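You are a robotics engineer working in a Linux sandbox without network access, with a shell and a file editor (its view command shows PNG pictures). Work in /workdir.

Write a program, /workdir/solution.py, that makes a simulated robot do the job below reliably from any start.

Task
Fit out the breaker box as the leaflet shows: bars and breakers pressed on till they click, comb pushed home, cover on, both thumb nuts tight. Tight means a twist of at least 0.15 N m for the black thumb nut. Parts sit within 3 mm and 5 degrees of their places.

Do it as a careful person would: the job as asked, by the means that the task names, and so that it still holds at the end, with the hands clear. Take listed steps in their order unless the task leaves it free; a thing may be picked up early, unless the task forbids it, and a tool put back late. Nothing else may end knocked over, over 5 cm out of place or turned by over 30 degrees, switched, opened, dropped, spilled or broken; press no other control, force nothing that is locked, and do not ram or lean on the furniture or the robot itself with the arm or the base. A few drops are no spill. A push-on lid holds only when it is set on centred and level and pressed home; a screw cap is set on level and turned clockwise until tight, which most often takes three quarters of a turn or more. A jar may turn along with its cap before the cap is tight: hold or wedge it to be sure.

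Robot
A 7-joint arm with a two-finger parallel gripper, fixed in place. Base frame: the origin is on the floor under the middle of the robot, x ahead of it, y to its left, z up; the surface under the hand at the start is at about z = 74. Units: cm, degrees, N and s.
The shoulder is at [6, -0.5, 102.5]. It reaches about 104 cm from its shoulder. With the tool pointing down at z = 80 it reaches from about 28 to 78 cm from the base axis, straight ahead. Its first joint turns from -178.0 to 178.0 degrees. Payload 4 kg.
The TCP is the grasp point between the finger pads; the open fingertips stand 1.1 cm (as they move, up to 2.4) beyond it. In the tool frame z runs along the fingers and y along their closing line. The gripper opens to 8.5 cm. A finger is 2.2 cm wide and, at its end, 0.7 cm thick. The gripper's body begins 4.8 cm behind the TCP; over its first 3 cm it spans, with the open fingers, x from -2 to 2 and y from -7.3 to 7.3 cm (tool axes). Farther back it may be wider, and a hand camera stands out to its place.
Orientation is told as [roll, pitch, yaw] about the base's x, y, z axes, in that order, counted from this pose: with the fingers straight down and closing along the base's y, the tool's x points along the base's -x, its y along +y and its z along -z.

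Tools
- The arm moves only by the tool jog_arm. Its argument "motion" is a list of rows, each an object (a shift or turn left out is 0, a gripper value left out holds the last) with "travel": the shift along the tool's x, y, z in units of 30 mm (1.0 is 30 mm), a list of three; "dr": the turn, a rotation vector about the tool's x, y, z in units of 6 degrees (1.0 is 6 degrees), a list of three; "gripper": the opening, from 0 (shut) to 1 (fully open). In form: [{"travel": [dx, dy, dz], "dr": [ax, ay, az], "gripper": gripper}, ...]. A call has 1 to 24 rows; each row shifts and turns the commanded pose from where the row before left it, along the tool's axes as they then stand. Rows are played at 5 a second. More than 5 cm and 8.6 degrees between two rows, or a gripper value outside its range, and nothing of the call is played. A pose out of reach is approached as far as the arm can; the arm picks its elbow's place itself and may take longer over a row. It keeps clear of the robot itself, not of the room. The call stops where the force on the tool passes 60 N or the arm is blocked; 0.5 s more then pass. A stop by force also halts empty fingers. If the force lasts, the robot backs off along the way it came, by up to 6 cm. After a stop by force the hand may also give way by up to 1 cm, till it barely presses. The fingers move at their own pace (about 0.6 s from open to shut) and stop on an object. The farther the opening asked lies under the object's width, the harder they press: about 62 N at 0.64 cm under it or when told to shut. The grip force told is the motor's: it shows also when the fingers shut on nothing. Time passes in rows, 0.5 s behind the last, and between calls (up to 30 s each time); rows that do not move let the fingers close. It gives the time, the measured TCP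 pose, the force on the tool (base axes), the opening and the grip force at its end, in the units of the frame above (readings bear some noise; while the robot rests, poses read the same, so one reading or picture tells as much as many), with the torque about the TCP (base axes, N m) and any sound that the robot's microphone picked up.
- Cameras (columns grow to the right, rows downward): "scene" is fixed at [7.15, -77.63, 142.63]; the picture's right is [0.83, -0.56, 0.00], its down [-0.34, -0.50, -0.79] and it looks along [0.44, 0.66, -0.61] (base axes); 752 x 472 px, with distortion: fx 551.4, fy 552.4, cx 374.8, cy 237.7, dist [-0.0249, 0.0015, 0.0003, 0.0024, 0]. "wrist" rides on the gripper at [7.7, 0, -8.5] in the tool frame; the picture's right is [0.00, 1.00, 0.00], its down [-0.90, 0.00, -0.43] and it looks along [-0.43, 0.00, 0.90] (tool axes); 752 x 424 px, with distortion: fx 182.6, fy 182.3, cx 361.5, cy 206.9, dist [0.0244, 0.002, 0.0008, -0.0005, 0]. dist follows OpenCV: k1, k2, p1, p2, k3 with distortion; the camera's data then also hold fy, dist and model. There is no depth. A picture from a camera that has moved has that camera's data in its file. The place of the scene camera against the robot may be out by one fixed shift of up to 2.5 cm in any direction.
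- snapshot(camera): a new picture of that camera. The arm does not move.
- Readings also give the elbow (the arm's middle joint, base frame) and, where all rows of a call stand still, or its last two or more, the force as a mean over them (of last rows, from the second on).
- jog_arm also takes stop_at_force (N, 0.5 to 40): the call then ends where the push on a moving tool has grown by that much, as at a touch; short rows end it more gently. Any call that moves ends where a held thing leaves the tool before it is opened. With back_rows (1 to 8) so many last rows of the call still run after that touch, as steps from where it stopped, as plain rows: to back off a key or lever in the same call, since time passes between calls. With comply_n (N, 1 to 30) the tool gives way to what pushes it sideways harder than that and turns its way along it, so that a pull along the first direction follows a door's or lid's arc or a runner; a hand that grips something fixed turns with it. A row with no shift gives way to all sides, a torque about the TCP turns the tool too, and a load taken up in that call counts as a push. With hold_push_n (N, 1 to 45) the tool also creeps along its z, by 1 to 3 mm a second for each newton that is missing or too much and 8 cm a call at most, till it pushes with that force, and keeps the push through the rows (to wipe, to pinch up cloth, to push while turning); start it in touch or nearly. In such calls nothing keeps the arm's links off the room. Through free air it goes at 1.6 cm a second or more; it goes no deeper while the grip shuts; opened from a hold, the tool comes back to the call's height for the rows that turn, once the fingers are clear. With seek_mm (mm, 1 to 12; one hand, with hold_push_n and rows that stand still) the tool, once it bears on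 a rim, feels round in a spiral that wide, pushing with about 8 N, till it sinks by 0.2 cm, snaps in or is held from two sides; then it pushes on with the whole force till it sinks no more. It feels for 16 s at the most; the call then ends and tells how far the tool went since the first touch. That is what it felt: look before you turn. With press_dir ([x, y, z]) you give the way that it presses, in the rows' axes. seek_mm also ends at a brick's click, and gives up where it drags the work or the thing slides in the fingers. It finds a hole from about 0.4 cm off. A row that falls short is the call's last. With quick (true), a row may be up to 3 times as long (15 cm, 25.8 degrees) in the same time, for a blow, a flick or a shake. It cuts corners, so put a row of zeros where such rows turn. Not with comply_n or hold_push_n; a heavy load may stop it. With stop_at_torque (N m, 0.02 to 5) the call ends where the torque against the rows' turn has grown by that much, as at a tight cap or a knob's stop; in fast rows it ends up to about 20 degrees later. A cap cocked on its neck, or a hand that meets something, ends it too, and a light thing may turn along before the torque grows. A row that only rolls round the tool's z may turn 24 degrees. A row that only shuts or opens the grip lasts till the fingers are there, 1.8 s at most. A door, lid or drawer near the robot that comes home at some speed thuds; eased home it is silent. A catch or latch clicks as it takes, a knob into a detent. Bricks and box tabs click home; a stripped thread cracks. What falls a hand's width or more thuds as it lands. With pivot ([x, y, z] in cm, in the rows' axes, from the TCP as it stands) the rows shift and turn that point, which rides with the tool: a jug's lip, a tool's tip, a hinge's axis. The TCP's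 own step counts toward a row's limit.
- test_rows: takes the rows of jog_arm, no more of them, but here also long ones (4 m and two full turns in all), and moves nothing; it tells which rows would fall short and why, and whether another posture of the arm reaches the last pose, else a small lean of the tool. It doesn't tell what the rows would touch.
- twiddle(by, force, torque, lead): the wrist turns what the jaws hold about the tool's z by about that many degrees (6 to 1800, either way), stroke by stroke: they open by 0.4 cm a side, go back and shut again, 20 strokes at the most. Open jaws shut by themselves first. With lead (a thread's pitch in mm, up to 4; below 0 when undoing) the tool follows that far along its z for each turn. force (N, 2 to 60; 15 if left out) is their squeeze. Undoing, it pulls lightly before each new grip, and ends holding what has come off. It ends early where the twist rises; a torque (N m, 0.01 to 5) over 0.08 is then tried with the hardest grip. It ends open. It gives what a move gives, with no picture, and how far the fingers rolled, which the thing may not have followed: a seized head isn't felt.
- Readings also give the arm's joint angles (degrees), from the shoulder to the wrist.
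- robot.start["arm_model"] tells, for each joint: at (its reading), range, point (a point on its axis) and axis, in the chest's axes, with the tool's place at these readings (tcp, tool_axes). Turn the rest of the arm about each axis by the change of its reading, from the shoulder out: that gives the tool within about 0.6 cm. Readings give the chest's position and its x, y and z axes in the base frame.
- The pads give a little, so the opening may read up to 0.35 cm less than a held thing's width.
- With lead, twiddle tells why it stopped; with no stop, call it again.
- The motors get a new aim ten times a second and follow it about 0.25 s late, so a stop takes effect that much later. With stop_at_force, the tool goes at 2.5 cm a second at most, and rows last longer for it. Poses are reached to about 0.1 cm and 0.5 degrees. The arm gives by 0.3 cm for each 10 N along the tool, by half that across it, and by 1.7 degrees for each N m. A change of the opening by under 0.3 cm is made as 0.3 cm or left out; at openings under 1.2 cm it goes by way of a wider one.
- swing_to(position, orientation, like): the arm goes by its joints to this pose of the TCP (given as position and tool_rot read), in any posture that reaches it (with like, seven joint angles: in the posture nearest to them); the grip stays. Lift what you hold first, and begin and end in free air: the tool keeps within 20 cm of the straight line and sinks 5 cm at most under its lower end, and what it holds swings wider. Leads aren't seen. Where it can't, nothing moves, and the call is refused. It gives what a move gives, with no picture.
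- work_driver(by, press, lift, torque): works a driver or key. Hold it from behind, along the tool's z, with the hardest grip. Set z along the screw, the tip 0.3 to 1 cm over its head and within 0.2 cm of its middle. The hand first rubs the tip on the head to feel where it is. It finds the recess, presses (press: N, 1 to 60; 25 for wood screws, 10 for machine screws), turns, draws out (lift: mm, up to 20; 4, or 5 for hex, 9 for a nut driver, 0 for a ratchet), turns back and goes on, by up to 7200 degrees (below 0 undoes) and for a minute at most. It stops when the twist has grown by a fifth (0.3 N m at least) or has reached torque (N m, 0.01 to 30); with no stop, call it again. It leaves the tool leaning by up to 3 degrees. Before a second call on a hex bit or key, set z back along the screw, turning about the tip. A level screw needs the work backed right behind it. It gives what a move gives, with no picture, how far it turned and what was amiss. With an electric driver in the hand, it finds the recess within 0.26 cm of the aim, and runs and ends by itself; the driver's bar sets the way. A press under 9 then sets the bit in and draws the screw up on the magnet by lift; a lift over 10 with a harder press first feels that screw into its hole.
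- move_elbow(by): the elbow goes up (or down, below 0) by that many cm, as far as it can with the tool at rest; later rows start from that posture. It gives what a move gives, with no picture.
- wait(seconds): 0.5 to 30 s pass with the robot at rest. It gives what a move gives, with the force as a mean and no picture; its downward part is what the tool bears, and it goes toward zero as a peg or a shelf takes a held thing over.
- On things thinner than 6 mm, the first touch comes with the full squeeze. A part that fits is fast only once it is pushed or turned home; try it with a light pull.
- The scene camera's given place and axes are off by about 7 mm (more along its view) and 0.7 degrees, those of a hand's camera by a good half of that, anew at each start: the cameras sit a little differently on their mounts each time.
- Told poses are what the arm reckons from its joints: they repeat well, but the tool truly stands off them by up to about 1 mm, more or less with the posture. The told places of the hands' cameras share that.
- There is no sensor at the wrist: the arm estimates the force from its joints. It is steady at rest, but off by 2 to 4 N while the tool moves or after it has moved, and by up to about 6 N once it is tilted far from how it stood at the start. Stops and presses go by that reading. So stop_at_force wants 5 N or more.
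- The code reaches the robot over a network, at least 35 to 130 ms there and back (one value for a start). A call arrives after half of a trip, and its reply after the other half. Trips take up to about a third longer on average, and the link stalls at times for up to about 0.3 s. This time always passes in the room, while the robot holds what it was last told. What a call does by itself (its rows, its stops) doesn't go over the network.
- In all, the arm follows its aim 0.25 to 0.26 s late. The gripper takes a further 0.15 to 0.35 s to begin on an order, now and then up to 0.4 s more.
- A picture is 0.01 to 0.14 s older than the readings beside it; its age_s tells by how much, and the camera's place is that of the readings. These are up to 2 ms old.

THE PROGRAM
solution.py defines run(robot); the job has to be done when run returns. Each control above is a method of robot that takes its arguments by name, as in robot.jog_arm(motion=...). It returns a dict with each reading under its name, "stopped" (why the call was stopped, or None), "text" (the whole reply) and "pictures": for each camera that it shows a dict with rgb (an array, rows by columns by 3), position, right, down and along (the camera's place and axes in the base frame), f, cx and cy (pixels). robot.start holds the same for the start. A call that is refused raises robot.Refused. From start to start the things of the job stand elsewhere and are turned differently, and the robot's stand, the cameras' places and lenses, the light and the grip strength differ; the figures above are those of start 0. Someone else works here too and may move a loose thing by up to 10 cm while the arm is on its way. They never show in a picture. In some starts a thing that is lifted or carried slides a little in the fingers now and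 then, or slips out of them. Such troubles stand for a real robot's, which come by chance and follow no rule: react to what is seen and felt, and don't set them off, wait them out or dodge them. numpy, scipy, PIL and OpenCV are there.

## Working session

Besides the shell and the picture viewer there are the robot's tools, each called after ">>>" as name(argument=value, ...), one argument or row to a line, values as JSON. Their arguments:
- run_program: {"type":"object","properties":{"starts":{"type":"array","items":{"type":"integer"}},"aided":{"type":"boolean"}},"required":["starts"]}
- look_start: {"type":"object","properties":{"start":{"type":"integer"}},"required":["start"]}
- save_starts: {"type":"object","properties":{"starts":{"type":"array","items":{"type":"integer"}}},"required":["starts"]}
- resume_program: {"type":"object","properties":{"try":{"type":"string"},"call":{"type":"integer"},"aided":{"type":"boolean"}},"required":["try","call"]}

Start 0 reads:
time_s: 0.0
position: [52.98, 16.5, 107.27]
tool_rot: [0.0, 0.0, 0.1]
force: [0.0, 0.0, 0.0]
ft_torque: [0.0, 0.0, 0.0]
grip_width: 8.5
grip_force: 0.0
joint angles: [-2.0, 30.7, -39.2, 66.9, 18.8, 88.4, 146.5]
elbow: [27.09, -1.41, 138.8]
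chest position: [-0.01, -0.01, 102.47]
chest axes: [[1.0, 0.0, 0.0], [0.0, 1.0, 0.0], [0.0, 0.0, 1.0]]
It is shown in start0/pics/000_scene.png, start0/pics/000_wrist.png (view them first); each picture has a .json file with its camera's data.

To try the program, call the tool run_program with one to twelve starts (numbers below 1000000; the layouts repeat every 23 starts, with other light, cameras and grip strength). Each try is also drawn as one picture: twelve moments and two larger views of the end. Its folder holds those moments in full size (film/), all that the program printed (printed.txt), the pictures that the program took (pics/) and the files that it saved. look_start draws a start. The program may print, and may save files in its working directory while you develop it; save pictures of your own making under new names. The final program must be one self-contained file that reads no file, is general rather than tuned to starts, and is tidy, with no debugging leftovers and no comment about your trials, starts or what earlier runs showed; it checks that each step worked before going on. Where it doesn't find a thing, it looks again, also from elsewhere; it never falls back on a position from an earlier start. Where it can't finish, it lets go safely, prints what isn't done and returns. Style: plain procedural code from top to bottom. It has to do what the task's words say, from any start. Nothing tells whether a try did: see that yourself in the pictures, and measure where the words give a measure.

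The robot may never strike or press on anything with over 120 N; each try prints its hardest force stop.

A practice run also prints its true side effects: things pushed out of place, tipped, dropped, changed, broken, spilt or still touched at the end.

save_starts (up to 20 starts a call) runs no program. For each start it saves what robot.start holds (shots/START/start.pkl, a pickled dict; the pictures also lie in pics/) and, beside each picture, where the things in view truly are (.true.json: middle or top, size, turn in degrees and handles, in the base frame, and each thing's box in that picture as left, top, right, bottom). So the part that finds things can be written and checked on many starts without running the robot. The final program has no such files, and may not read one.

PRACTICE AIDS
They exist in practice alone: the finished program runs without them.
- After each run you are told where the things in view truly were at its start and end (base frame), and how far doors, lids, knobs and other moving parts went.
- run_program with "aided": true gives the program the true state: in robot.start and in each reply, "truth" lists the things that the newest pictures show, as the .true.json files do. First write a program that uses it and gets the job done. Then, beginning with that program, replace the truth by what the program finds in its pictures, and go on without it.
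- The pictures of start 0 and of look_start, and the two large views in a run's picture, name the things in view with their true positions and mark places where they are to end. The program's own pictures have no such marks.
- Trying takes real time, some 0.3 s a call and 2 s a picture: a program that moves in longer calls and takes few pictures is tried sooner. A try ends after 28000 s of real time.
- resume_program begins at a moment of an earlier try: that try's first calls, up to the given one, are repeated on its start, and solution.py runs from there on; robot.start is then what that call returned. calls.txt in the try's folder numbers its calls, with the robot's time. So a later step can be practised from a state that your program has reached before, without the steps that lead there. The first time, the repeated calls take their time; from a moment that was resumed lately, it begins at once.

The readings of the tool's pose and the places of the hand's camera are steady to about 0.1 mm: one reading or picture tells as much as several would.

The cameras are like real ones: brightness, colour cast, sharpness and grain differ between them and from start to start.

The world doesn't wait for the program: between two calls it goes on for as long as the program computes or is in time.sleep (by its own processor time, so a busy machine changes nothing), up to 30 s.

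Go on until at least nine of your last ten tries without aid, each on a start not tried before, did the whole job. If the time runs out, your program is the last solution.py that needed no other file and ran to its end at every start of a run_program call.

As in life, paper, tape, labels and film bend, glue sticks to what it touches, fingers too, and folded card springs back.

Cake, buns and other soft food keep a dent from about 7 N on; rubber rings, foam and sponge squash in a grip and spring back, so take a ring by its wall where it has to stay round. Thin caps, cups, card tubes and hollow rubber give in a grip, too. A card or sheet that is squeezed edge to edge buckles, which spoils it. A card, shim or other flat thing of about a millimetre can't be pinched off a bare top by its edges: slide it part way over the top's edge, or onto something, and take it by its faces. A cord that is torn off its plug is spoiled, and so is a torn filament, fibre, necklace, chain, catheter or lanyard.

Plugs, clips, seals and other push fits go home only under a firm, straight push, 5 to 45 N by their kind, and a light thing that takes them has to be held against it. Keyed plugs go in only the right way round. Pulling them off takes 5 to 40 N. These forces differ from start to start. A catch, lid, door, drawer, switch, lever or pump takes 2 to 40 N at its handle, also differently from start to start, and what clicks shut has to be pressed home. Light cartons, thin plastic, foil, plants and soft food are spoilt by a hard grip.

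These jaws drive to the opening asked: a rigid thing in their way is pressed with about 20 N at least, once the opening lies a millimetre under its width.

```bash
cd /workdir; ls -laR . | head -50; cat start0/pics/*.json; nproc; free -g; python3 -c "import cv2, numpy, scipy; print(cv2.__version__, numpy.__version__, scipy.__version__)"
```

```text
.:
total 16
drwxr-xr-x  4 agent agent 4096 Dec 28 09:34 .
drwxr-xr-x 22 root  root  4096 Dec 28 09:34 ..
drwxr-xr-x  2 agent agent 4096 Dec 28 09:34 pics
drwxr-xr-x  3 agent agent 4096 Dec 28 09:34 start0

./pics:
total 8
drwxr-xr-x 2 agent agent 4096 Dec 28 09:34 .
drwxr-xr-x 4 agent agent 4096 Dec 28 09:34 ..

./start0:
total 12
drwxr-xr-x 3 agent agent 4096 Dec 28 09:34 .
drwxr-xr-x 4 agent agent 4096 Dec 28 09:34 ..
drwxr-xr-x 2 agent agent 4096 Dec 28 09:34 pics

./start0/pics:
total 1084
drwxr-xr-x 2 agent agent   4096 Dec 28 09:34 .
drwxr-xr-x 3 agent agent   4096 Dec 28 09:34 ..
-rw-r--r-- 1 agent agent    273 Jan  1  1970 000_scene.json
-rw-r--r-- 1 agent agent 609681 Jan  1  1970 000_scene.png
-rw-r--r-- 1 agent agent    270 Jan  1  1970 000_wrist.json
-rw-r--r-- 1 agent agent 479268 Jan  1  1970 000_wrist.png
{"position": [7.15, -77.63, 142.63], "right": [0.8291, -0.559, 0.0], "down": [-0.3401, -0.5044, -0.7937], "along": [0.4437, 0.6581, -0.6083], "f": 551.4, "cx": 374.8, "cy": 237.7, "fy": 552.4, "dist": [-0.0249, 0.0015, 0.0003, 0.0024, 0], "model": "radial", "age_s": 0.059}{"position": [45.24, 16.45, 115.84], "right": [-0.0024, 1.0, 0.0004], "down": [0.9021, 0.0019, 0.4314], "along": [0.4314, 0.0014, -0.9021], "f": 182.6, "cx": 361.5, "cy": 206.9, "fy": 182.3, "dist": [0.0244, 0.002, 0.0008, -0.0005, 0], "model": "radial", "age_s": 0.026}2
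               total        used        free      shared  buff/cache   available
Mem:               3           0           3           0           0           3
Swap:              0           0           0
4.12.0 2.3.5 1.16.1
```

View /workdir/start0/pics/000_scene.png

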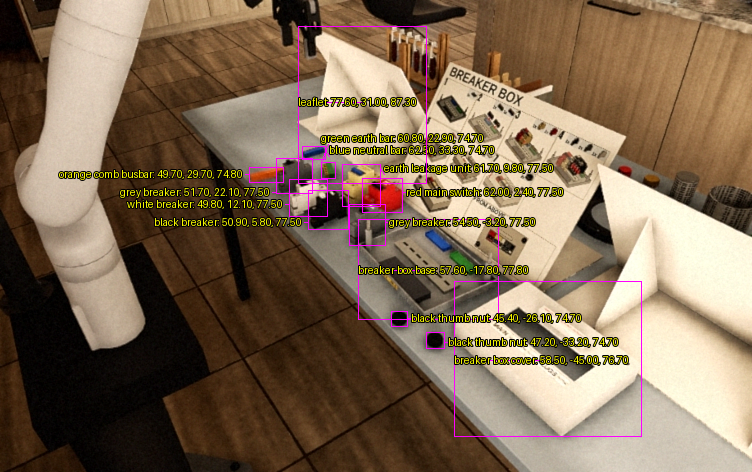

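View /workdir/start0/pics/000_wrist.png

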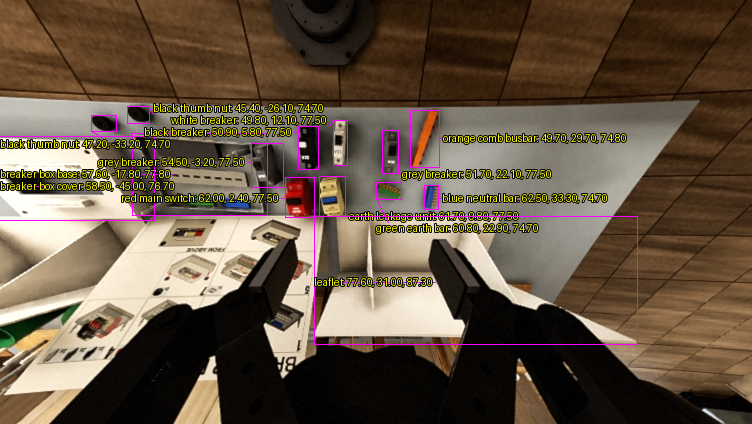

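>>> save_starts(
  starts=[0,1,2,3,4,5,6,7,8,9,10,11],
)

```text
shots/0: start.pkl, pics/000_scene.true.json, pics/000_wrist.true.json
shots/1: start.pkl, pics/000_scene.true.json, pics/000_wrist.true.json
shots/2: start.pkl, pics/000_scene.true.json, pics/000_wrist.true.json
shots/3: start.pkl, pics/000_scene.true.json, pics/000_wrist.true.json
shots/4: start.pkl, pics/000_scene.true.json, pics/000_wrist.true.json
shots/5: start.pkl, pics/000_scene.true.json, pics/000_wrist.true.json
shots/6: start.pkl, pics/000_scene.true.json, pics/000_wrist.true.json
shots/7: start.pkl, pics/000_scene.true.json, pics/000_wrist.true.json
shots/8: start.pkl, pics/000_scene.true.json, pics/000_wrist.true.json
shots/9: start.pkl, pics/000_scene.true.json, pics/000_wrist.true.json
shots/10: start.pkl, pics/000_scene.true.json, pics/000_wrist.true.json
shots/11: start.pkl, pics/000_scene.true.json, pics/000_wrist.true.json
```

>>> look_start(
  start=1,
)

```text
time_s: 0.0
position: [33.49, -31.53, 104.7]
tool_rot: [0.0, -0.1, 0.0]
force: [0.0, 0.0, 0.0]
ft_torque: [0.0, 0.0, 0.0]
grip_width: 8.5
grip_force: 0.1
joint angles: [-48.7, 15.5, 0.6, 88.1, -0.2, 76.3, -130.7]
elbow: [13.02, -8.82, 142.99]
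chest position: [-0.0, -0.01, 102.48]
chest axes: [[1.0, 0.0, 0.0], [0.0, 1.0, 0.0], [0.0, 0.0, 1.0]]
pictures: runs/002_start1/pics/000_scene.png, runs/002_start1/pics/000_wrist.png
```

```bash
cd /workdir; ls -R shots/0 runs | head -40; cat shots/0/pics/000_scene.true.json; echo; python3 -c "
import pickle
d=pickle.load(open('shots/0/start.pkl','rb'))
for k,v in d.items():
    if k=='pictures':
        for c,p in v.items(): print(c,{a:(b if a!='rgb' else b.shape) for a,b in p.items()})
    else: print(k,v)
"
```

```text
runs:
002_start1

runs/002_start1:
pics

runs/002_start1/pics:
000_scene.json
000_scene.png
000_wrist.json
000_wrist.png

shots/0:
pics
start.pkl

shots/0/pics:
000_scene.json
000_scene.png
000_scene.true.json
000_wrist.json
000_wrist.png
000_wrist.true.json
{"time_s": 0.0, "things": [{"name": "breaker box base", "centre": [57.6, -17.8, 77.8], "size": [22.0, 16.0, 7.6], "yaw": -94.0, "tilt": 0, "foot_top_z": [74.0, 81.5], "box": [358, 219, 498, 319]}, {"name": "orange comb busbar", "centre": [49.7, 29.7, 74.8], "size": [11.0, 2.1, 1.6], "yaw": -12.0, "tilt": 0, "foot_top_z": [74.0, 75.6], "box": [249, 167, 283, 182]}, {"name": "breaker box cover", "centre": [58.5, -45.0, 76.7], "size": [22.0, 16.0, 5.5], "yaw": -90.0, "tilt": 0, "foot_top_z": [74.0, 79.5], "box": [454, 281, 641, 436]}, {"name": "red main switch", "centre": [62.0, 2.4, 77.5], "size": [3.6, 8.0, 7.1], "yaw": -86.0, "tilt": 0, "foot_top_z": [74.0, 81.1], "box": [362, 178, 402, 212]}, {"name": "earth leakage unit", "centre": [61.7, 9.8, 77.5], "size": [3.6, 8.0, 7.1], "yaw": -82.0, "tilt": 0, "foot_top_z": [74.0, 81.1], "box": [342, 164, 380, 206]}, {"name": "white breaker", "centre": [49.8, 12.1, 77.5], "size": [1.8, 8.0, 7.1], "yaw": -96.0, "tilt": 0, "foot_top_z": [74.0, 81.1], "box":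 [289, 179, 327, 216]}, {"name": "grey breaker", "centre": [54.5, -3.2, 77.5], "size": [1.8, 8.0, 7.1], "yaw": -84.0, "tilt": 0, "foot_top_z": [74.0, 81.1], "box": [349, 204, 385, 245]}, {"name": "grey breaker", "centre": [51.7, 22.1, 77.5], "size": [1.8, 8.0, 7.1], "yaw": -92.0, "tilt": 0, "foot_top_z": [74.0, 81.1], "box": [276, 158, 312, 193]}, {"name": "black breaker", "centre": [50.9, 5.8, 77.5], "size": [1.8, 8.0, 7.1], "yaw": -90.0, "tilt": 0, "foot_top_z": [74.0, 81.1], "box": [308, 190, 348, 229]}, {"name": "blue neutral bar", "centre": [62.5, 33.3, 74.7], "size": [5.6, 1.4, 2.2], "yaw": 179.0, "tilt": 90, "foot_top_z": [74.0, 75.4], "box": [302, 146, 325, 159]}, {"name": "green earth bar", "centre": [60.8, 22.9, 74.7], "size": [5.6, 1.4, 2.2], "yaw": -112.0, "tilt": 90, "foot_top_z": [74.0, 75.4], "box": [321, 162, 335, 178]}, {"name": "black thumb nut", "centre": [45.4, -26.1, 74.7], "size": [2.5, 2.4, 1.4], "yaw": 73.0, "tilt": 0, "foot_top_z": [74.0, 75.4], "box": [391, 311, 407, 326]}, {"name": "black thumb nut", "centre": [47.2, -33.2, 74.7], "size": [2.5, 2.4, 1.4], "yaw": 113.0, "tilt": 0, "foot_top_z": [74.0, 75.4], "box": [426, 332, 444, 348]}, {"name": "leaflet", "centre": [77.6, 31.0, 87.3], "size": [42.0, 19.3, 26.5], "yaw": 90.0, "tilt": 0, "foot_top_z": [74.0, 100.5], "box": [298, 26, 426, 183]}]}
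stopped None
text time_s: 0.0
position: [52.98, 16.5, 107.27]
tool_rot: [0.0, 0.0, 0.1]
force: [0.0, 0.0, 0.0]
ft_torque: [0.0, 0.0, 0.0]
grip_width: 8.5
grip_force: 0.0
joint angles: [-2.0, 30.7, -39.2, 66.9, 18.8, 88.4, 146.5]
elbow: [27.09, -1.41, 138.8]
chest position: [-0.01, -0.01, 102.47]
chest axes: [[1.0, 0.0, 0.0], [0.0, 1.0, 0.0], [0.0, 0.0, 1.0]]
time_s 0.0
position [52.98, 16.5, 107.27]
tool_rot [0.0, 0.0, 0.1]
force [0.0, 0.0, 0.0]
ft_torque [0.0, 0.0, 0.0]
grip_width 8.5
grip_force 0.0
joint angles [-2.0, 30.7, -39.2, 66.9, 18.8, 88.4, 146.5]
elbow [27.09, -1.41, 138.8]
chest position [-0.01, -0.01, 102.47]
chest axes [[1.0, 0.0, 0.0], [0.0, 1.0, 0.0], [0.0, 0.0, 1.0]]
scene {'position': array([  7.15, -77.63, 142.63]), 'right': array([ 0.8291, -0.559 ,  0.    ]), 'down': array([-0.3401, -0.5044, -0.7937]), 'along': array([ 0.4437,  0.6581, -0.6083]), 'f': 551.4, 'cx': 374.8, 'cy': 237.7, 'fy': 552.4, 'dist': array([-0.0249,  0.0015,  0.0003,  0.0024,  0.    ]), 'model': 'radial', 'age_s': 0.059, 'rgb': (472, 752, 3)}
wrist {'position': array([ 45.24,  16.45, 115.84]), 'right': array([-2.4e-03,  1.0e+00,  4.0e-04]), 'down': array([0.9021, 0.0019, 0.4314]), 'along': array([ 0.4314,  0.0014, -0.9021]), 'f': 182.6, 'cx': 361.5, 'cy': 206.9, 'fy': 182.3, 'dist': array([ 0.0244,  0.002 ,  0.0008, -0.0005,  0.    ]), 'model': 'radial', 'age_s': 0.026, 'rgb': (424, 752, 3)}
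arm_model {'at': [-2.02, 30.74, -39.2, 66.88, 18.85, 88.43, 146.55], 'range': [[-175.0, 175.0], [-126.0, 126.0], [-175.0, 175.0], [2.0, 145.0], [-175.0, 175.0], [-117.0, 117.0], [-175.0, 175.0]], 'point': [[6.0, 0.0, -12.84], [5.98, -0.54, 0.0], [16.71, -1.55, 18.08], [27.12, -1.43, 36.37], [44.16, 10.59, 36.02], [52.98, 16.45, 35.73], [52.98, 16.47, 18.99]], 'axis': [[0.0, 0.0, 1.0], [0.0353, 0.9994, 0.0], [-0.5108, 0.018, -0.8595], [-0.5155, 0.7937, 0.323], [-0.8333, -0.5522, 0.0268], [-0.5524, 0.8336, 0.0001], [-0.0004, -0.0004, 1.0]], 'slides': [False, False, False, False, False, False, False], 'tcp': [52.98, 16.48, 4.78], 'tool_axes': [[-1.0, -0.0014, -0.0004], [-0.0014, 1.0, 0.0004], [0.0004, 0.0004, -1.0]]}
```

View /workdir/runs/002_start1/pics/000_scene.png

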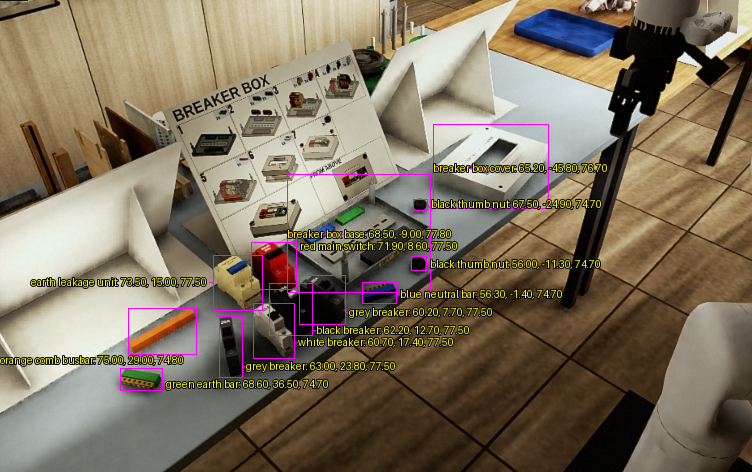

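View /workdir/runs/002_start1/pics/000_wrist.png

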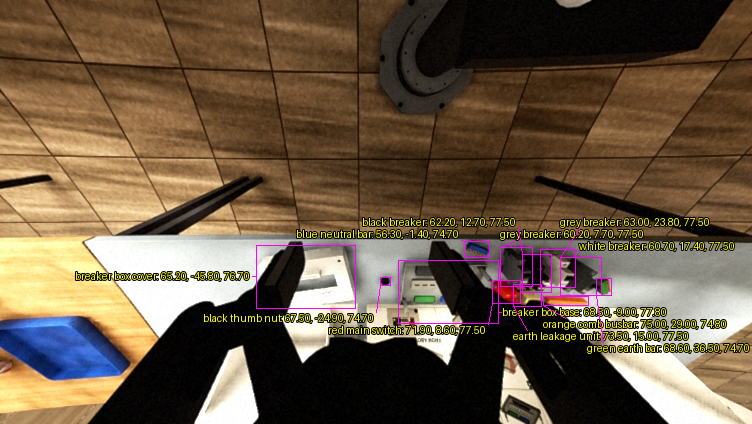

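>>> save_starts(
  starts=[12,13,14,15,16,17,18,19,20,21,22],
)

```text
shots/12: start.pkl, pics/000_scene.true.json, pics/000_wrist.true.json
shots/13: start.pkl, pics/000_scene.true.json, pics/000_wrist.true.json
shots/14: start.pkl, pics/000_scene.true.json, pics/000_wrist.true.json
shots/15: start.pkl, pics/000_scene.true.json, pics/000_wrist.true.json
shots/16: start.pkl, pics/000_scene.true.json, pics/000_wrist.true.json
shots/17: start.pkl, pics/000_scene.true.json, pics/000_wrist.true.json
shots/18: start.pkl, pics/000_scene.true.json, pics/000_wrist.true.json
shots/19: start.pkl, pics/000_scene.true.json, pics/000_wrist.true.json
shots/20: start.pkl, pics/000_scene.true.json, pics/000_wrist.true.json
shots/21: start.pkl, pics/000_scene.true.json, pics/000_wrist.true.json
shots/22: start.pkl, pics/000_scene.true.json, pics/000_wrist.true.json
```

```bash
cd /workdir; cat > tab.py <<'E'
import json,pickle,sys
for s in range(23):
    d=pickle.load(open(f'shots/{s}/start.pkl','rb'))
    T={}
    for c in('scene','wrist'):
        for t in json.load(open(f'shots/{s}/pics/000_{c}.true.json'))['things']:
            T[(t['name'],tuple(t['centre']))]=t
    print('==',s,d['position'],d['tool_rot'],d['pictures']['scene']['position'],round(d['pictures']['scene']['f']),d['pictures']['scene']['rgb'].shape,round(d['pictures']['wrist']['f']),d['pictures']['wrist']['rgb'].shape, 'sh',d['arm_model']['point'][1],d['chest position'])
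    print('   '+' | '.join(f"{t['name'].replace('breaker box ','').replace(' breaker','').replace('black thumb ','')[:7]} {t['centre'][0]:.0f},{t['centre'][1]:.0f},{t['centre'][2]:.1f} y{t['yaw']:.0f}"+(f" t{t['tilt']}" if t['tilt'] else '') for t in T.values()))
E
python3 tab.py
```

```text
== 0 [52.98, 16.5, 107.27] [0.0, 0.0, 0.1] [  7.15 -77.63 142.63] 551 (472, 752, 3) 183 (424, 752, 3) sh [5.98, -0.54, 0.0] [-0.01, -0.01, 102.47]
   base 58,-18,77.8 y-94 | orange  50,30,74.8 y-12 | cover 58,-45,76.7 y-90 | red mai 62,2,77.5 y-86 | earth l 62,10,77.5 y-82 | white 50,12,77.5 y-96 | grey 54,-3,77.5 y-84 | grey 52,22,77.5 y-92 | black 51,6,77.5 y-90 | blue ne 62,33,74.7 y179 t90 | green e 61,23,74.7 y-112 t90 | nut 45,-26,74.7 y73 | nut 47,-33,74.7 y113 | leaflet 78,31,87.3 y90
== 1 [33.49, -31.53, 104.7] [0.0, -0.1, 0.0] [  5.27  51.13 148.9 ] 613 (472, 752, 3) 183 (424, 752, 3) sh [5.6, -0.35, 0.0] [-0.0, -0.01, 102.48]
   base 68,-9,77.8 y-90 | orange  75,29,74.8 y-93 | cover 65,-46,76.7 y100 | red mai 72,9,77.5 y-94 | earth l 74,15,77.5 y-90 | white 61,17,77.5 y-93 | grey 60,8,77.5 y-80 | grey 63,24,77.5 y-118 | black 62,13,77.5 y-89 | blue ne 56,-1,74.7 y68 t90 | green e 69,36,74.7 y-147 t90 | nut 56,-11,74.7 y175 | nut 68,-25,74.7 y18
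== 2 [48.05, -25.39, 100.08] [0.0, 0.0, 0.0] [ -8.    58.88 152.69] 613 (472, 752, 3) 183 (424, 752, 3) sh [5.87, -0.52, 0.0] [-0.01, -0.02, 102.49]
   base 54,1,77.8 y-90 | orange  58,36,74.8 y-86 | cover 51,-39,76.7 y-86 | red mai 57,17,77.5 y-88 | earth l 57,25,77.5 y-85 | white 45,30,77.5 y-91 | grey 46,17,77.5 y-93 | grey 47,34,77.5 y-72 | black 46,23,77.5 y-89 | blue ne 46,44,74.7 y-108 t90 | green e 55,49,74.7 y16 t90 | nut 44,-16,74.7 y40 | nut 39,-0,74.7 y177 | leaflet 73,-44,87.3 y90 | leaflet 72,1,87.3 y-90
== 3 [40.5, 32.44, 102.03] [0.0, 0.0, 0.0] [  2.   -86.92 180.3 ] 613 (472, 752, 3) 183 (424, 752, 3) sh [6.33, -0.43, 0.0] [0.0, -0.01, 102.48]
   base 63,-10,77.8 y-91 | orange  67,39,74.8 y-106 | cover 62,-42,76.7 y-92 | red mai 68,9,77.5 y-76 | earth l 68,23,75.8 y-117 t90 | white 56,20,77.5 y-90 | grey 57,6,77.5 y-77 | grey 54,28,77.5 y-88 | black 56,12,77.5 y-100 | blue ne 60,35,74.7 y81 t90 | green e 57,44,74.7 y98 t90 | nut 51,-5,74.7 y37 | nut 68,-28,74.7 y-87
== 4 [44.19, -12.77, 107.05] [0.0, 0.0, 0.1] [ 14.55  57.19 145.52] 550 (472, 752, 3) 183 (424, 752, 3) sh [6.0, -0.54, 0.0] [-0.02, -0.01, 102.48]
   base 67,-8,77.8 y-89 | orange  72,30,74.8 y90 | cover 66,-46,76.7 y81 | red mai 72,9,77.5 y-98 | earth l 72,15,77.5 y-86 | white 60,18,77.5 y-78 | grey 60,7,77.5 y-84 | grey 61,24,77.5 y-83 | black 62,12,77.5 y-95 | blue ne 58,38,74.7 y-161 t90 | green e 64,34,75.1 y-100 | nut 64,-28,74.7 y-118 | nut 70,-27,74.7 y-118
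== 5 [24.11, 39.12, 102.08] [-0.2, 0.0, 0.1] [ 17.53 -57.47 143.84] 538 (472, 752, 3) 183 (424, 752, 3) sh [6.49, -0.23, 0.0] [0.01, 0.01, 102.46]
   base 64,6,77.8 y-90 | orange  67,50,74.8 y-93 | cover 59,-19,76.7 y-90 | red mai 65,24,75.8 y165 t90 | earth l 67,32,75.8 y60 t90 | white 57,34,77.5 y-73 | grey 57,21,77.5 y-102 | grey 65,41,77.5 y-67 | black 57,26,77.5 y-83 | blue ne 55,42,74.7 y60 t90 | green e 60,53,74.7 y-60 t90 | nut 52,5,74.7 y166 | nut 52,14,74.7 y3
== 6 [41.73, 10.1, 106.92] [0.0, 0.0, 0.0] [ 23.67  74.01 141.34] 507 (472, 752, 3) 183 (424, 752, 3) sh [5.67, -0.43, 0.0] [-0.0, 0.01, 102.46]
   base 57,0,77.8 y-87 | orange  63,33,74.8 y-85 | cover 58,-30,76.7 y-90 | red mai 63,18,77.5 y-100 | earth l 62,24,77.5 y-89 | white 49,30,77.5 y-87 | grey 51,18,77.5 y-80 | grey 54,36,77.5 y-102 | black 52,22,77.5 y-90 | blue ne 46,24,74.7 y-91 t90 | green e 50,43,74.7 y30 t90 | nut 45,-7,74.7 y-18 | nut 47,-21,74.7 y28 | leaflet 78,0,87.3 y-89
== 7 [51.96, -15.75, 101.74] [0.0, 0.1, 0.1] [-11.01  84.12 173.21] 613 (472, 752, 3) 183 (424, 752, 3) sh [6.06, -0.53, 0.0] [-0.0, 0.0, 102.51]
   base 60,1,77.8 y81 | orange  68,34,74.8 y-97 | cover 64,-30,76.7 y-90 | red mai 68,18,77.5 y-87 | earth l 68,25,77.5 y-90 | white 55,28,77.5 y-83 | grey 57,18,77.5 y-75 | grey 59,34,77.5 y-71 | black 56,24,77.5 y-81 | blue ne 62,51,74.7 y114 t90 | green e 61,41,74.7 y167 t90 | nut 51,-15,74.7 y-114 | nut 68,-16,74.7 y-85 | leaflet 82,1,87.3 y-90
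== 8 [28.67, 38.5, 100.93] [0.0, 0.0, 0.0] [ 13.32 -49.91 160.1 ] 532 (472, 752, 3) 183 (424, 752, 3) sh [6.46, -0.28, 0.0] [-0.01, 0.0, 102.48]
   base 68,1,77.8 y-90 | orange  62,50,74.8 y-93 | cover 66,-34,76.7 y-95 | red mai 72,18,77.5 y-95 | earth l 72,26,77.5 y-95 | white 60,27,77.5 y-102 | grey 60,18,77.5 y-82 | grey 61,36,77.5 y-76 | black 60,22,77.5 y-93 | blue ne 56,46,74.7 y-122 t90 | green e 70,40,74.7 y-10 t90 | nut 57,10,74.7 y165 | nut 71,-16,74.7 y109
== 9 [34.0, 31.01, 104.62] [0.1, 0.0, 0.0] [ -8.45 -98.51 155.7 ] 613 (472, 752, 3) 183 (424, 752, 3) sh [6.39, -0.37, 0.0] [-0.0, 0.02, 102.48]
   base 64,-9,77.8 y-90 | orange  66,34,74.8 y127 | cover 61,-40,76.7 y-95 | red mai 67,9,77.5 y-87 | earth l 67,15,77.5 y-91 | white 54,17,77.5 y-95 | grey 57,8,77.5 y-104 | grey 56,25,77.5 y-94 | black 57,12,77.5 y-90 | blue ne 62,45,74.7 y-178 t90 | green e 55,32,74.7 y-148 t90 | nut 51,1,74.7 y103 | nut 53,-24,74.7 y86
== 10 [39.71, 23.15, 110.07] [0.0, 0.0, 0.0] [ 20.51 -69.6  161.94] 437 (472, 752, 3) 183 (424, 752, 3) sh [6.14, -0.52, 0.0] [-0.02, 0.0, 102.48]
   base 58,-14,77.8 y-90 | orange  62,24,74.8 y-90 | cover 55,-47,76.7 y-78 | red mai 62,1,77.5 y-99 | earth l 61,11,75.8 y-124 t90 | white 51,14,77.5 y-89 | grey 52,2,77.5 y-88 | grey 52,18,77.5 y-94 | black 49,10,77.5 y-86 | blue ne 49,24,74.7 y37 t90 | green e 55,31,74.7 y44 t90 | nut 46,-20,74.7 y-61 | nut 47,-15,74.7 y-172
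== 11 [45.36, -14.07, 108.82] [0.0, 0.0, 0.0] [-16.32 -76.66 155.93] 613 (472, 752, 3) 183 (424, 752, 3) sh [6.02, -0.54, 0.0] [0.01, -0.0, 102.48]
   base 68,0,77.8 y-90 | orange  71,40,74.8 y96 | cover 68,-30,76.7 y-90 | red mai 72,17,75.8 y-130 t90 | earth l 72,28,75.8 y134 t90 | white 62,27,77.5 y-80 | grey 62,17,77.5 y-99 | grey 60,35,77.5 y-100 | black 62,22,77.5 y-90 | blue ne 59,48,74.7 y113 t90 | green e 65,44,75.1 y-83 | nut 57,-24,74.7 y-2 | nut 56,-4,74.7 y-167
== 12 [45.86, 2.99, 105.07] [0.0, 0.0, 0.1] [ 17.21  70.46 156.24] 499 (472, 752, 3) 183 (424, 752, 3) sh [5.66, -0.42, 0.0] [-0.01, -0.01, 102.48]
   base 57,-0,77.8 y-90 | orange  52,43,74.8 y1 | cover 56,-34,76.7 y-92 | red mai 62,17,77.5 y-87 | earth l 62,24,77.5 y-88 | white 53,29,77.5 y-85 | grey 51,15,77.5 y-106 | grey 54,35,77.5 y-86 | black 50,20,77.5 y-83 | blue ne 54,54,74.7 y-176 t90 | green e 63,47,74.7 y-73 t90 | nut 46,4,74.7 y53 | nut 53,-19,74.7 y69 | leaflet 79,2,87.3 y-91
== 13 [45.89, 2.02, 103.3] [0.0, 0.0, 0.1] [  3.62  68.97 141.92] 596 (472, 752, 3) 183 (424, 752, 3) sh [5.65, -0.41, 0.0] [-0.01, -0.01, 102.49]
   base 64,-4,77.8 y-90 | orange  68,43,74.8 y-113 | cover 60,-36,76.7 y-87 | red mai 67,11,77.5 y-92 | earth l 68,21,75.8 y-18 t90 | white 55,22,77.5 y-85 | grey 57,12,77.5 y-70 | grey 63,29,77.5 y-84 | black 57,18,77.5 y-87 | blue ne 54,27,74.7 y174 t90 | green e 53,44,74.7 y125 t90 | nut 68,-21,74.7 y-96 | nut 51,-4,74.7 y-52 | leaflet 82,-4,87.3 y-90
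== 14 [42.6, -17.22, 109.62] [0.0, 0.0, -0.1] [  1.41  99.79 162.48] 613 (472, 752, 3) 183 (424, 752, 3) sh [6.0, -0.54, 0.0] [-0.0, 0.01, 102.46]
   base 68,-4,77.8 y-90 | orange  72,30,74.8 y84 | cover 68,-35,76.7 y-90 | red mai 72,15,77.5 y-97 | earth l 69,46,75.8 y179 t90 | white 64,24,77.5 y-78 | grey 62,14,77.5 y-94 | grey 62,28,77.5 y-90 | black 61,18,77.5 y-88 | blue ne 57,5,74.7 y37 t90 | green e 66,35,74.7 y-52 t90 | nut 57,-32,74.7 y-109 | nut 56,-16,74.7 y-35
== 15 [30.48, 34.43, 109.96] [0.0, 0.0, 0.0] [ -0.36 -70.26 153.11] 524 (472, 752, 3) 183 (424, 752, 3) sh [6.47, -0.27, 0.0] [0.0, 0.01, 102.47]
   base 62,-8,77.8 y-88 | orange  60,28,74.8 y-2 | cover 61,-51,76.7 y-92 | red mai 68,7,77.5 y-92 | earth l 67,16,77.5 y-79 | white 57,17,77.5 y-88 | grey 58,8,77.5 y-103 | grey 61,22,77.5 y-88 | black 56,13,77.5 y-93 | blue ne 57,37,74.7 y63 t90 | green e 67,40,74.7 y-3 t90 | nut 67,-26,74.7 y-67 | nut 50,-6,74.7 y77
== 16 [51.2, -18.24, 104.88] [0.0, 0.0, 0.0] [ -9.61  69.96 171.69] 613 (472, 752, 3) 183 (424, 752, 3) sh [5.99, -0.54, 0.0] [-0.02, -0.01, 102.47]
   base 68,-9,77.8 y-90 | orange  72,28,74.8 y104 | cover 66,-40,76.7 y-78 | red mai 72,12,77.5 y-92 | earth l 63,36,75.8 y-149 t90 | white 66,19,77.5 y-89 | grey 67,6,77.5 y-90 | grey 62,24,77.5 y-90 | black 60,10,77.5 y-96 | blue ne 68,41,74.7 y16 t90 | green e 58,17,74.7 y-97 t90 | nut 61,-24,74.7 y116 | nut 71,-24,74.7 y124 | leaflet 87,-9,87.3 y-90
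== 17 [45.7, -29.45, 102.84] [0.0, 0.0, 0.0] [ 19.77  77.11 144.22] 524 (472, 752, 3) 183 (424, 752, 3) sh [5.8, -0.5, 0.0] [-0.02, -0.01, 102.48]
   base 58,-6,77.8 y-90 | orange  63,36,74.8 y-105 | cover 58,-35,76.7 y-90 | red mai 53,46,75.8 y84 t90 | earth l 61,17,75.8 y140 t90 | white 52,22,77.5 y-77 | grey 51,12,77.5 y-73 | grey 54,30,77.5 y-103 | black 50,17,77.5 y-84 | blue ne 47,36,74.7 y-100 t90 | green e 53,36,75.1 y-117 | nut 47,-27,74.7 y-25 | nut 47,-14,74.7 y180 | leaflet 78,-49,87.3 y90 | leaflet 77,-4,87.3 y-90
== 18 [43.7, 13.45, 99.79] [0.0, -0.1, -0.1] [ 16.34  65.39 162.55] 502 (472, 752, 3) 183 (424, 752, 3) sh [5.85, -0.52, 0.0] [-0.01, 0.0, 102.48]
   base 58,1,77.8 y-90 | orange  64,42,74.8 y-82 | cover 56,-38,76.7 y-90 | red mai 62,17,77.5 y-84 | earth l 62,23,77.5 y-99 | white 56,29,77.5 y-95 | grey 51,16,77.5 y-76 | grey 53,33,77.5 y-91 | black 51,24,77.5 y-96 | blue ne 53,54,74.7 y82 t90 | green e 55,38,74.7 y145 t90 | nut 52,-19,74.7 y-32 | nut 47,7,74.7 y130 | leaflet 77,1,87.3 y-90
== 19 [37.33, 26.84, 107.72] [0.0, 0.0, 0.0] [  3.29 -71.12 147.38] 517 (472, 752, 3) 183 (424, 752, 3) sh [6.29, -0.45, 0.0] [0.01, -0.01, 102.48]
   base 54,-10,77.8 y95 | orange  64,28,74.8 y-86 | cover 55,-43,76.7 y-82 | red mai 62,7,77.5 y-77 | earth l 62,14,77.5 y-86 | white 52,18,77.5 y-90 | grey 50,9,77.5 y-87 | grey 56,23,77.5 y-90 | black 52,14,77.5 y-88 | blue ne 48,26,74.7 y-88 t90 | green e 59,36,74.7 y-103 t90 | nut 50,-28,74.7 y-81 | nut 64,-25,74.7 y-145
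== 20 [37.77, 26.25, 101.09] [0.0, 0.0, 0.0] [ 30.68 -66.65 161.72] 429 (472, 752, 3) 183 (424, 752, 3) sh [6.26, -0.47, 0.0] [-0.0, -0.01, 102.48]
   base 74,-14,77.8 y-90 | orange  66,25,74.8 y7 | cover 71,-47,76.7 y95 | red mai 77,2,77.5 y-93 | earth l 77,11,77.5 y-116 | white 66,13,77.5 y-101 | grey 67,2,77.5 y-95 | grey 65,18,77.5 y-75 | black 65,6,77.5 y-95 | blue ne 67,33,74.7 y100 t90 | green e 74,22,74.7 y95 t90 | nut 70,-30,74.7 y101 | nut 62,-28,74.7 y97
== 21 [45.36, 9.96, 110.02] [0.0, 0.0, 0.0] [ 33.14 -68.55 143.78] 533 (472, 752, 3) 183 (424, 752, 3) sh [5.73, -0.46, 0.0] [0.0, -0.02, 102.48]
   base 68,6,77.8 y-90 | orange  74,44,74.8 y-89 | cover 66,-26,76.7 y-91 | red mai 72,24,77.5 y-87 | earth l 72,30,77.5 y-93 | white 62,33,77.5 y-81 | grey 61,23,77.5 y-85 | grey 65,40,77.5 y-69 | black 62,28,77.5 y-98 | blue ne 57,49,74.7 y-108 t90 | green e 73,56,74.7 y1 t90 | nut 57,-11,74.7 y159 | nut 56,10,74.7 y-142
== 22 [44.51, 31.14, 103.56] [0.0, 0.0, 0.0] [  2.69 -62.43 152.85] 584 (472, 752, 3) 183 (424, 752, 3) sh [6.31, -0.44, 0.0] [-0.0, -0.0, 102.49]
   base 58,-9,77.8 y-90 | orange  53,44,74.8 y-43 | cover 58,-40,76.7 y-90 | red mai 62,9,77.5 y-79 | earth l 61,22,75.8 y126 t90 | white 51,20,77.5 y-85 | grey 51,8,77.5 y-97 | grey 50,24,77.5 y-95 | black 52,13,77.5 y-89 | blue ne 49,30,74.7 y160 t90 | green e 64,33,74.7 y95 t90 | nut 44,-9,74.7 y60 | nut 55,-26,74.7 y-25 | leaflet 78,36,87.3 y90
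```

```bash
cd /workdir; mkdir -p v; cat > crop.py <<'E'
import cv2,sys
f,x0,y0,x1,y1,s,o=sys.argv[1:8]
im=cv2.imread(f)[int(y0):int(y1),int(x0):int(x1)]
cv2.imwrite(o,cv2.resize(im,None,fx=float(s),fy=float(s),interpolation=cv2.INTER_CUBIC))
E
python3 - <<'E'
import pickle,cv2
for s in range(23):
    d=pickle.load(open(f'shots/{s}/start.pkl','rb'))
    for c in('scene','wrist'):
        cv2.imwrite(f'v/s{s}_{c}.png',d['pictures'][c]['rgb'][:,:,::-1])
E
python3 crop.py v/s1_scene.png 100 30 560 400 3 v/a.png; python3 crop.py v/s0_scene.png 230 40 660 440 3 v/b.png
```

```text
(no output)
```

View /workdir/v/a.png

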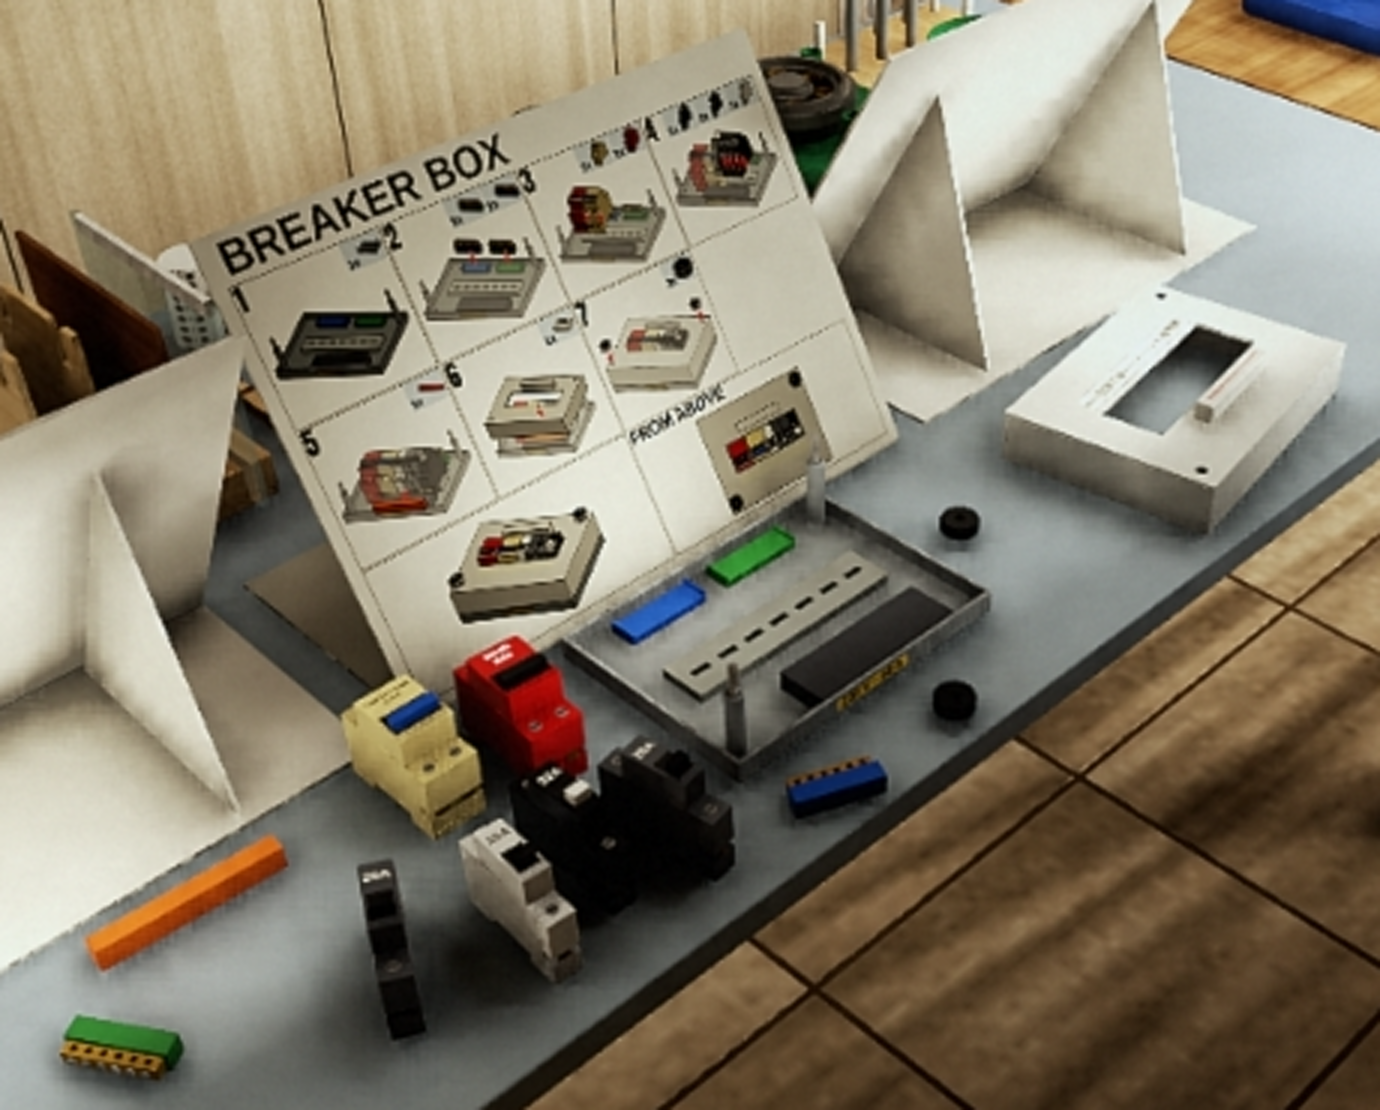

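View /workdir/v/b.png

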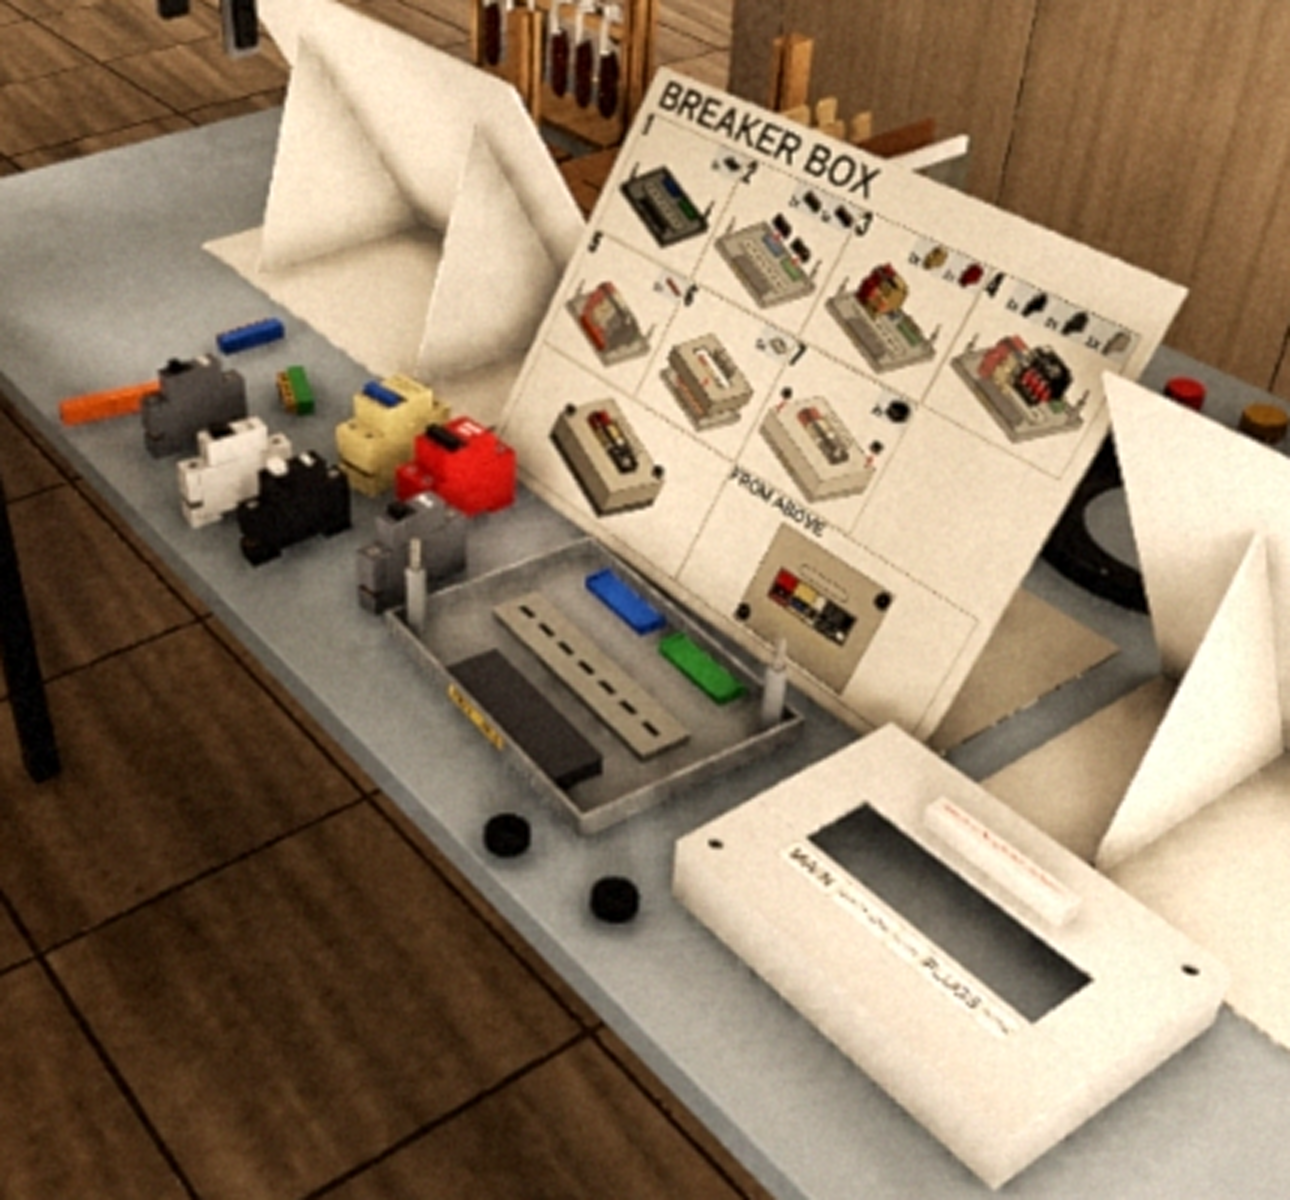

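```bash
cd /workdir; python3 - <<'E'
import cv2,numpy as np
for k in range(2):
    ims=[cv2.imread(f'v/s{s}_scene.png') for s in range(2+k*6,8+k*6)]
    cv2.imwrite(f'v/m{k}.png',np.vstack([np.hstack(ims[i*2:i*2+2]) for i in range(3)]))
E
```

```text
(no output)
```

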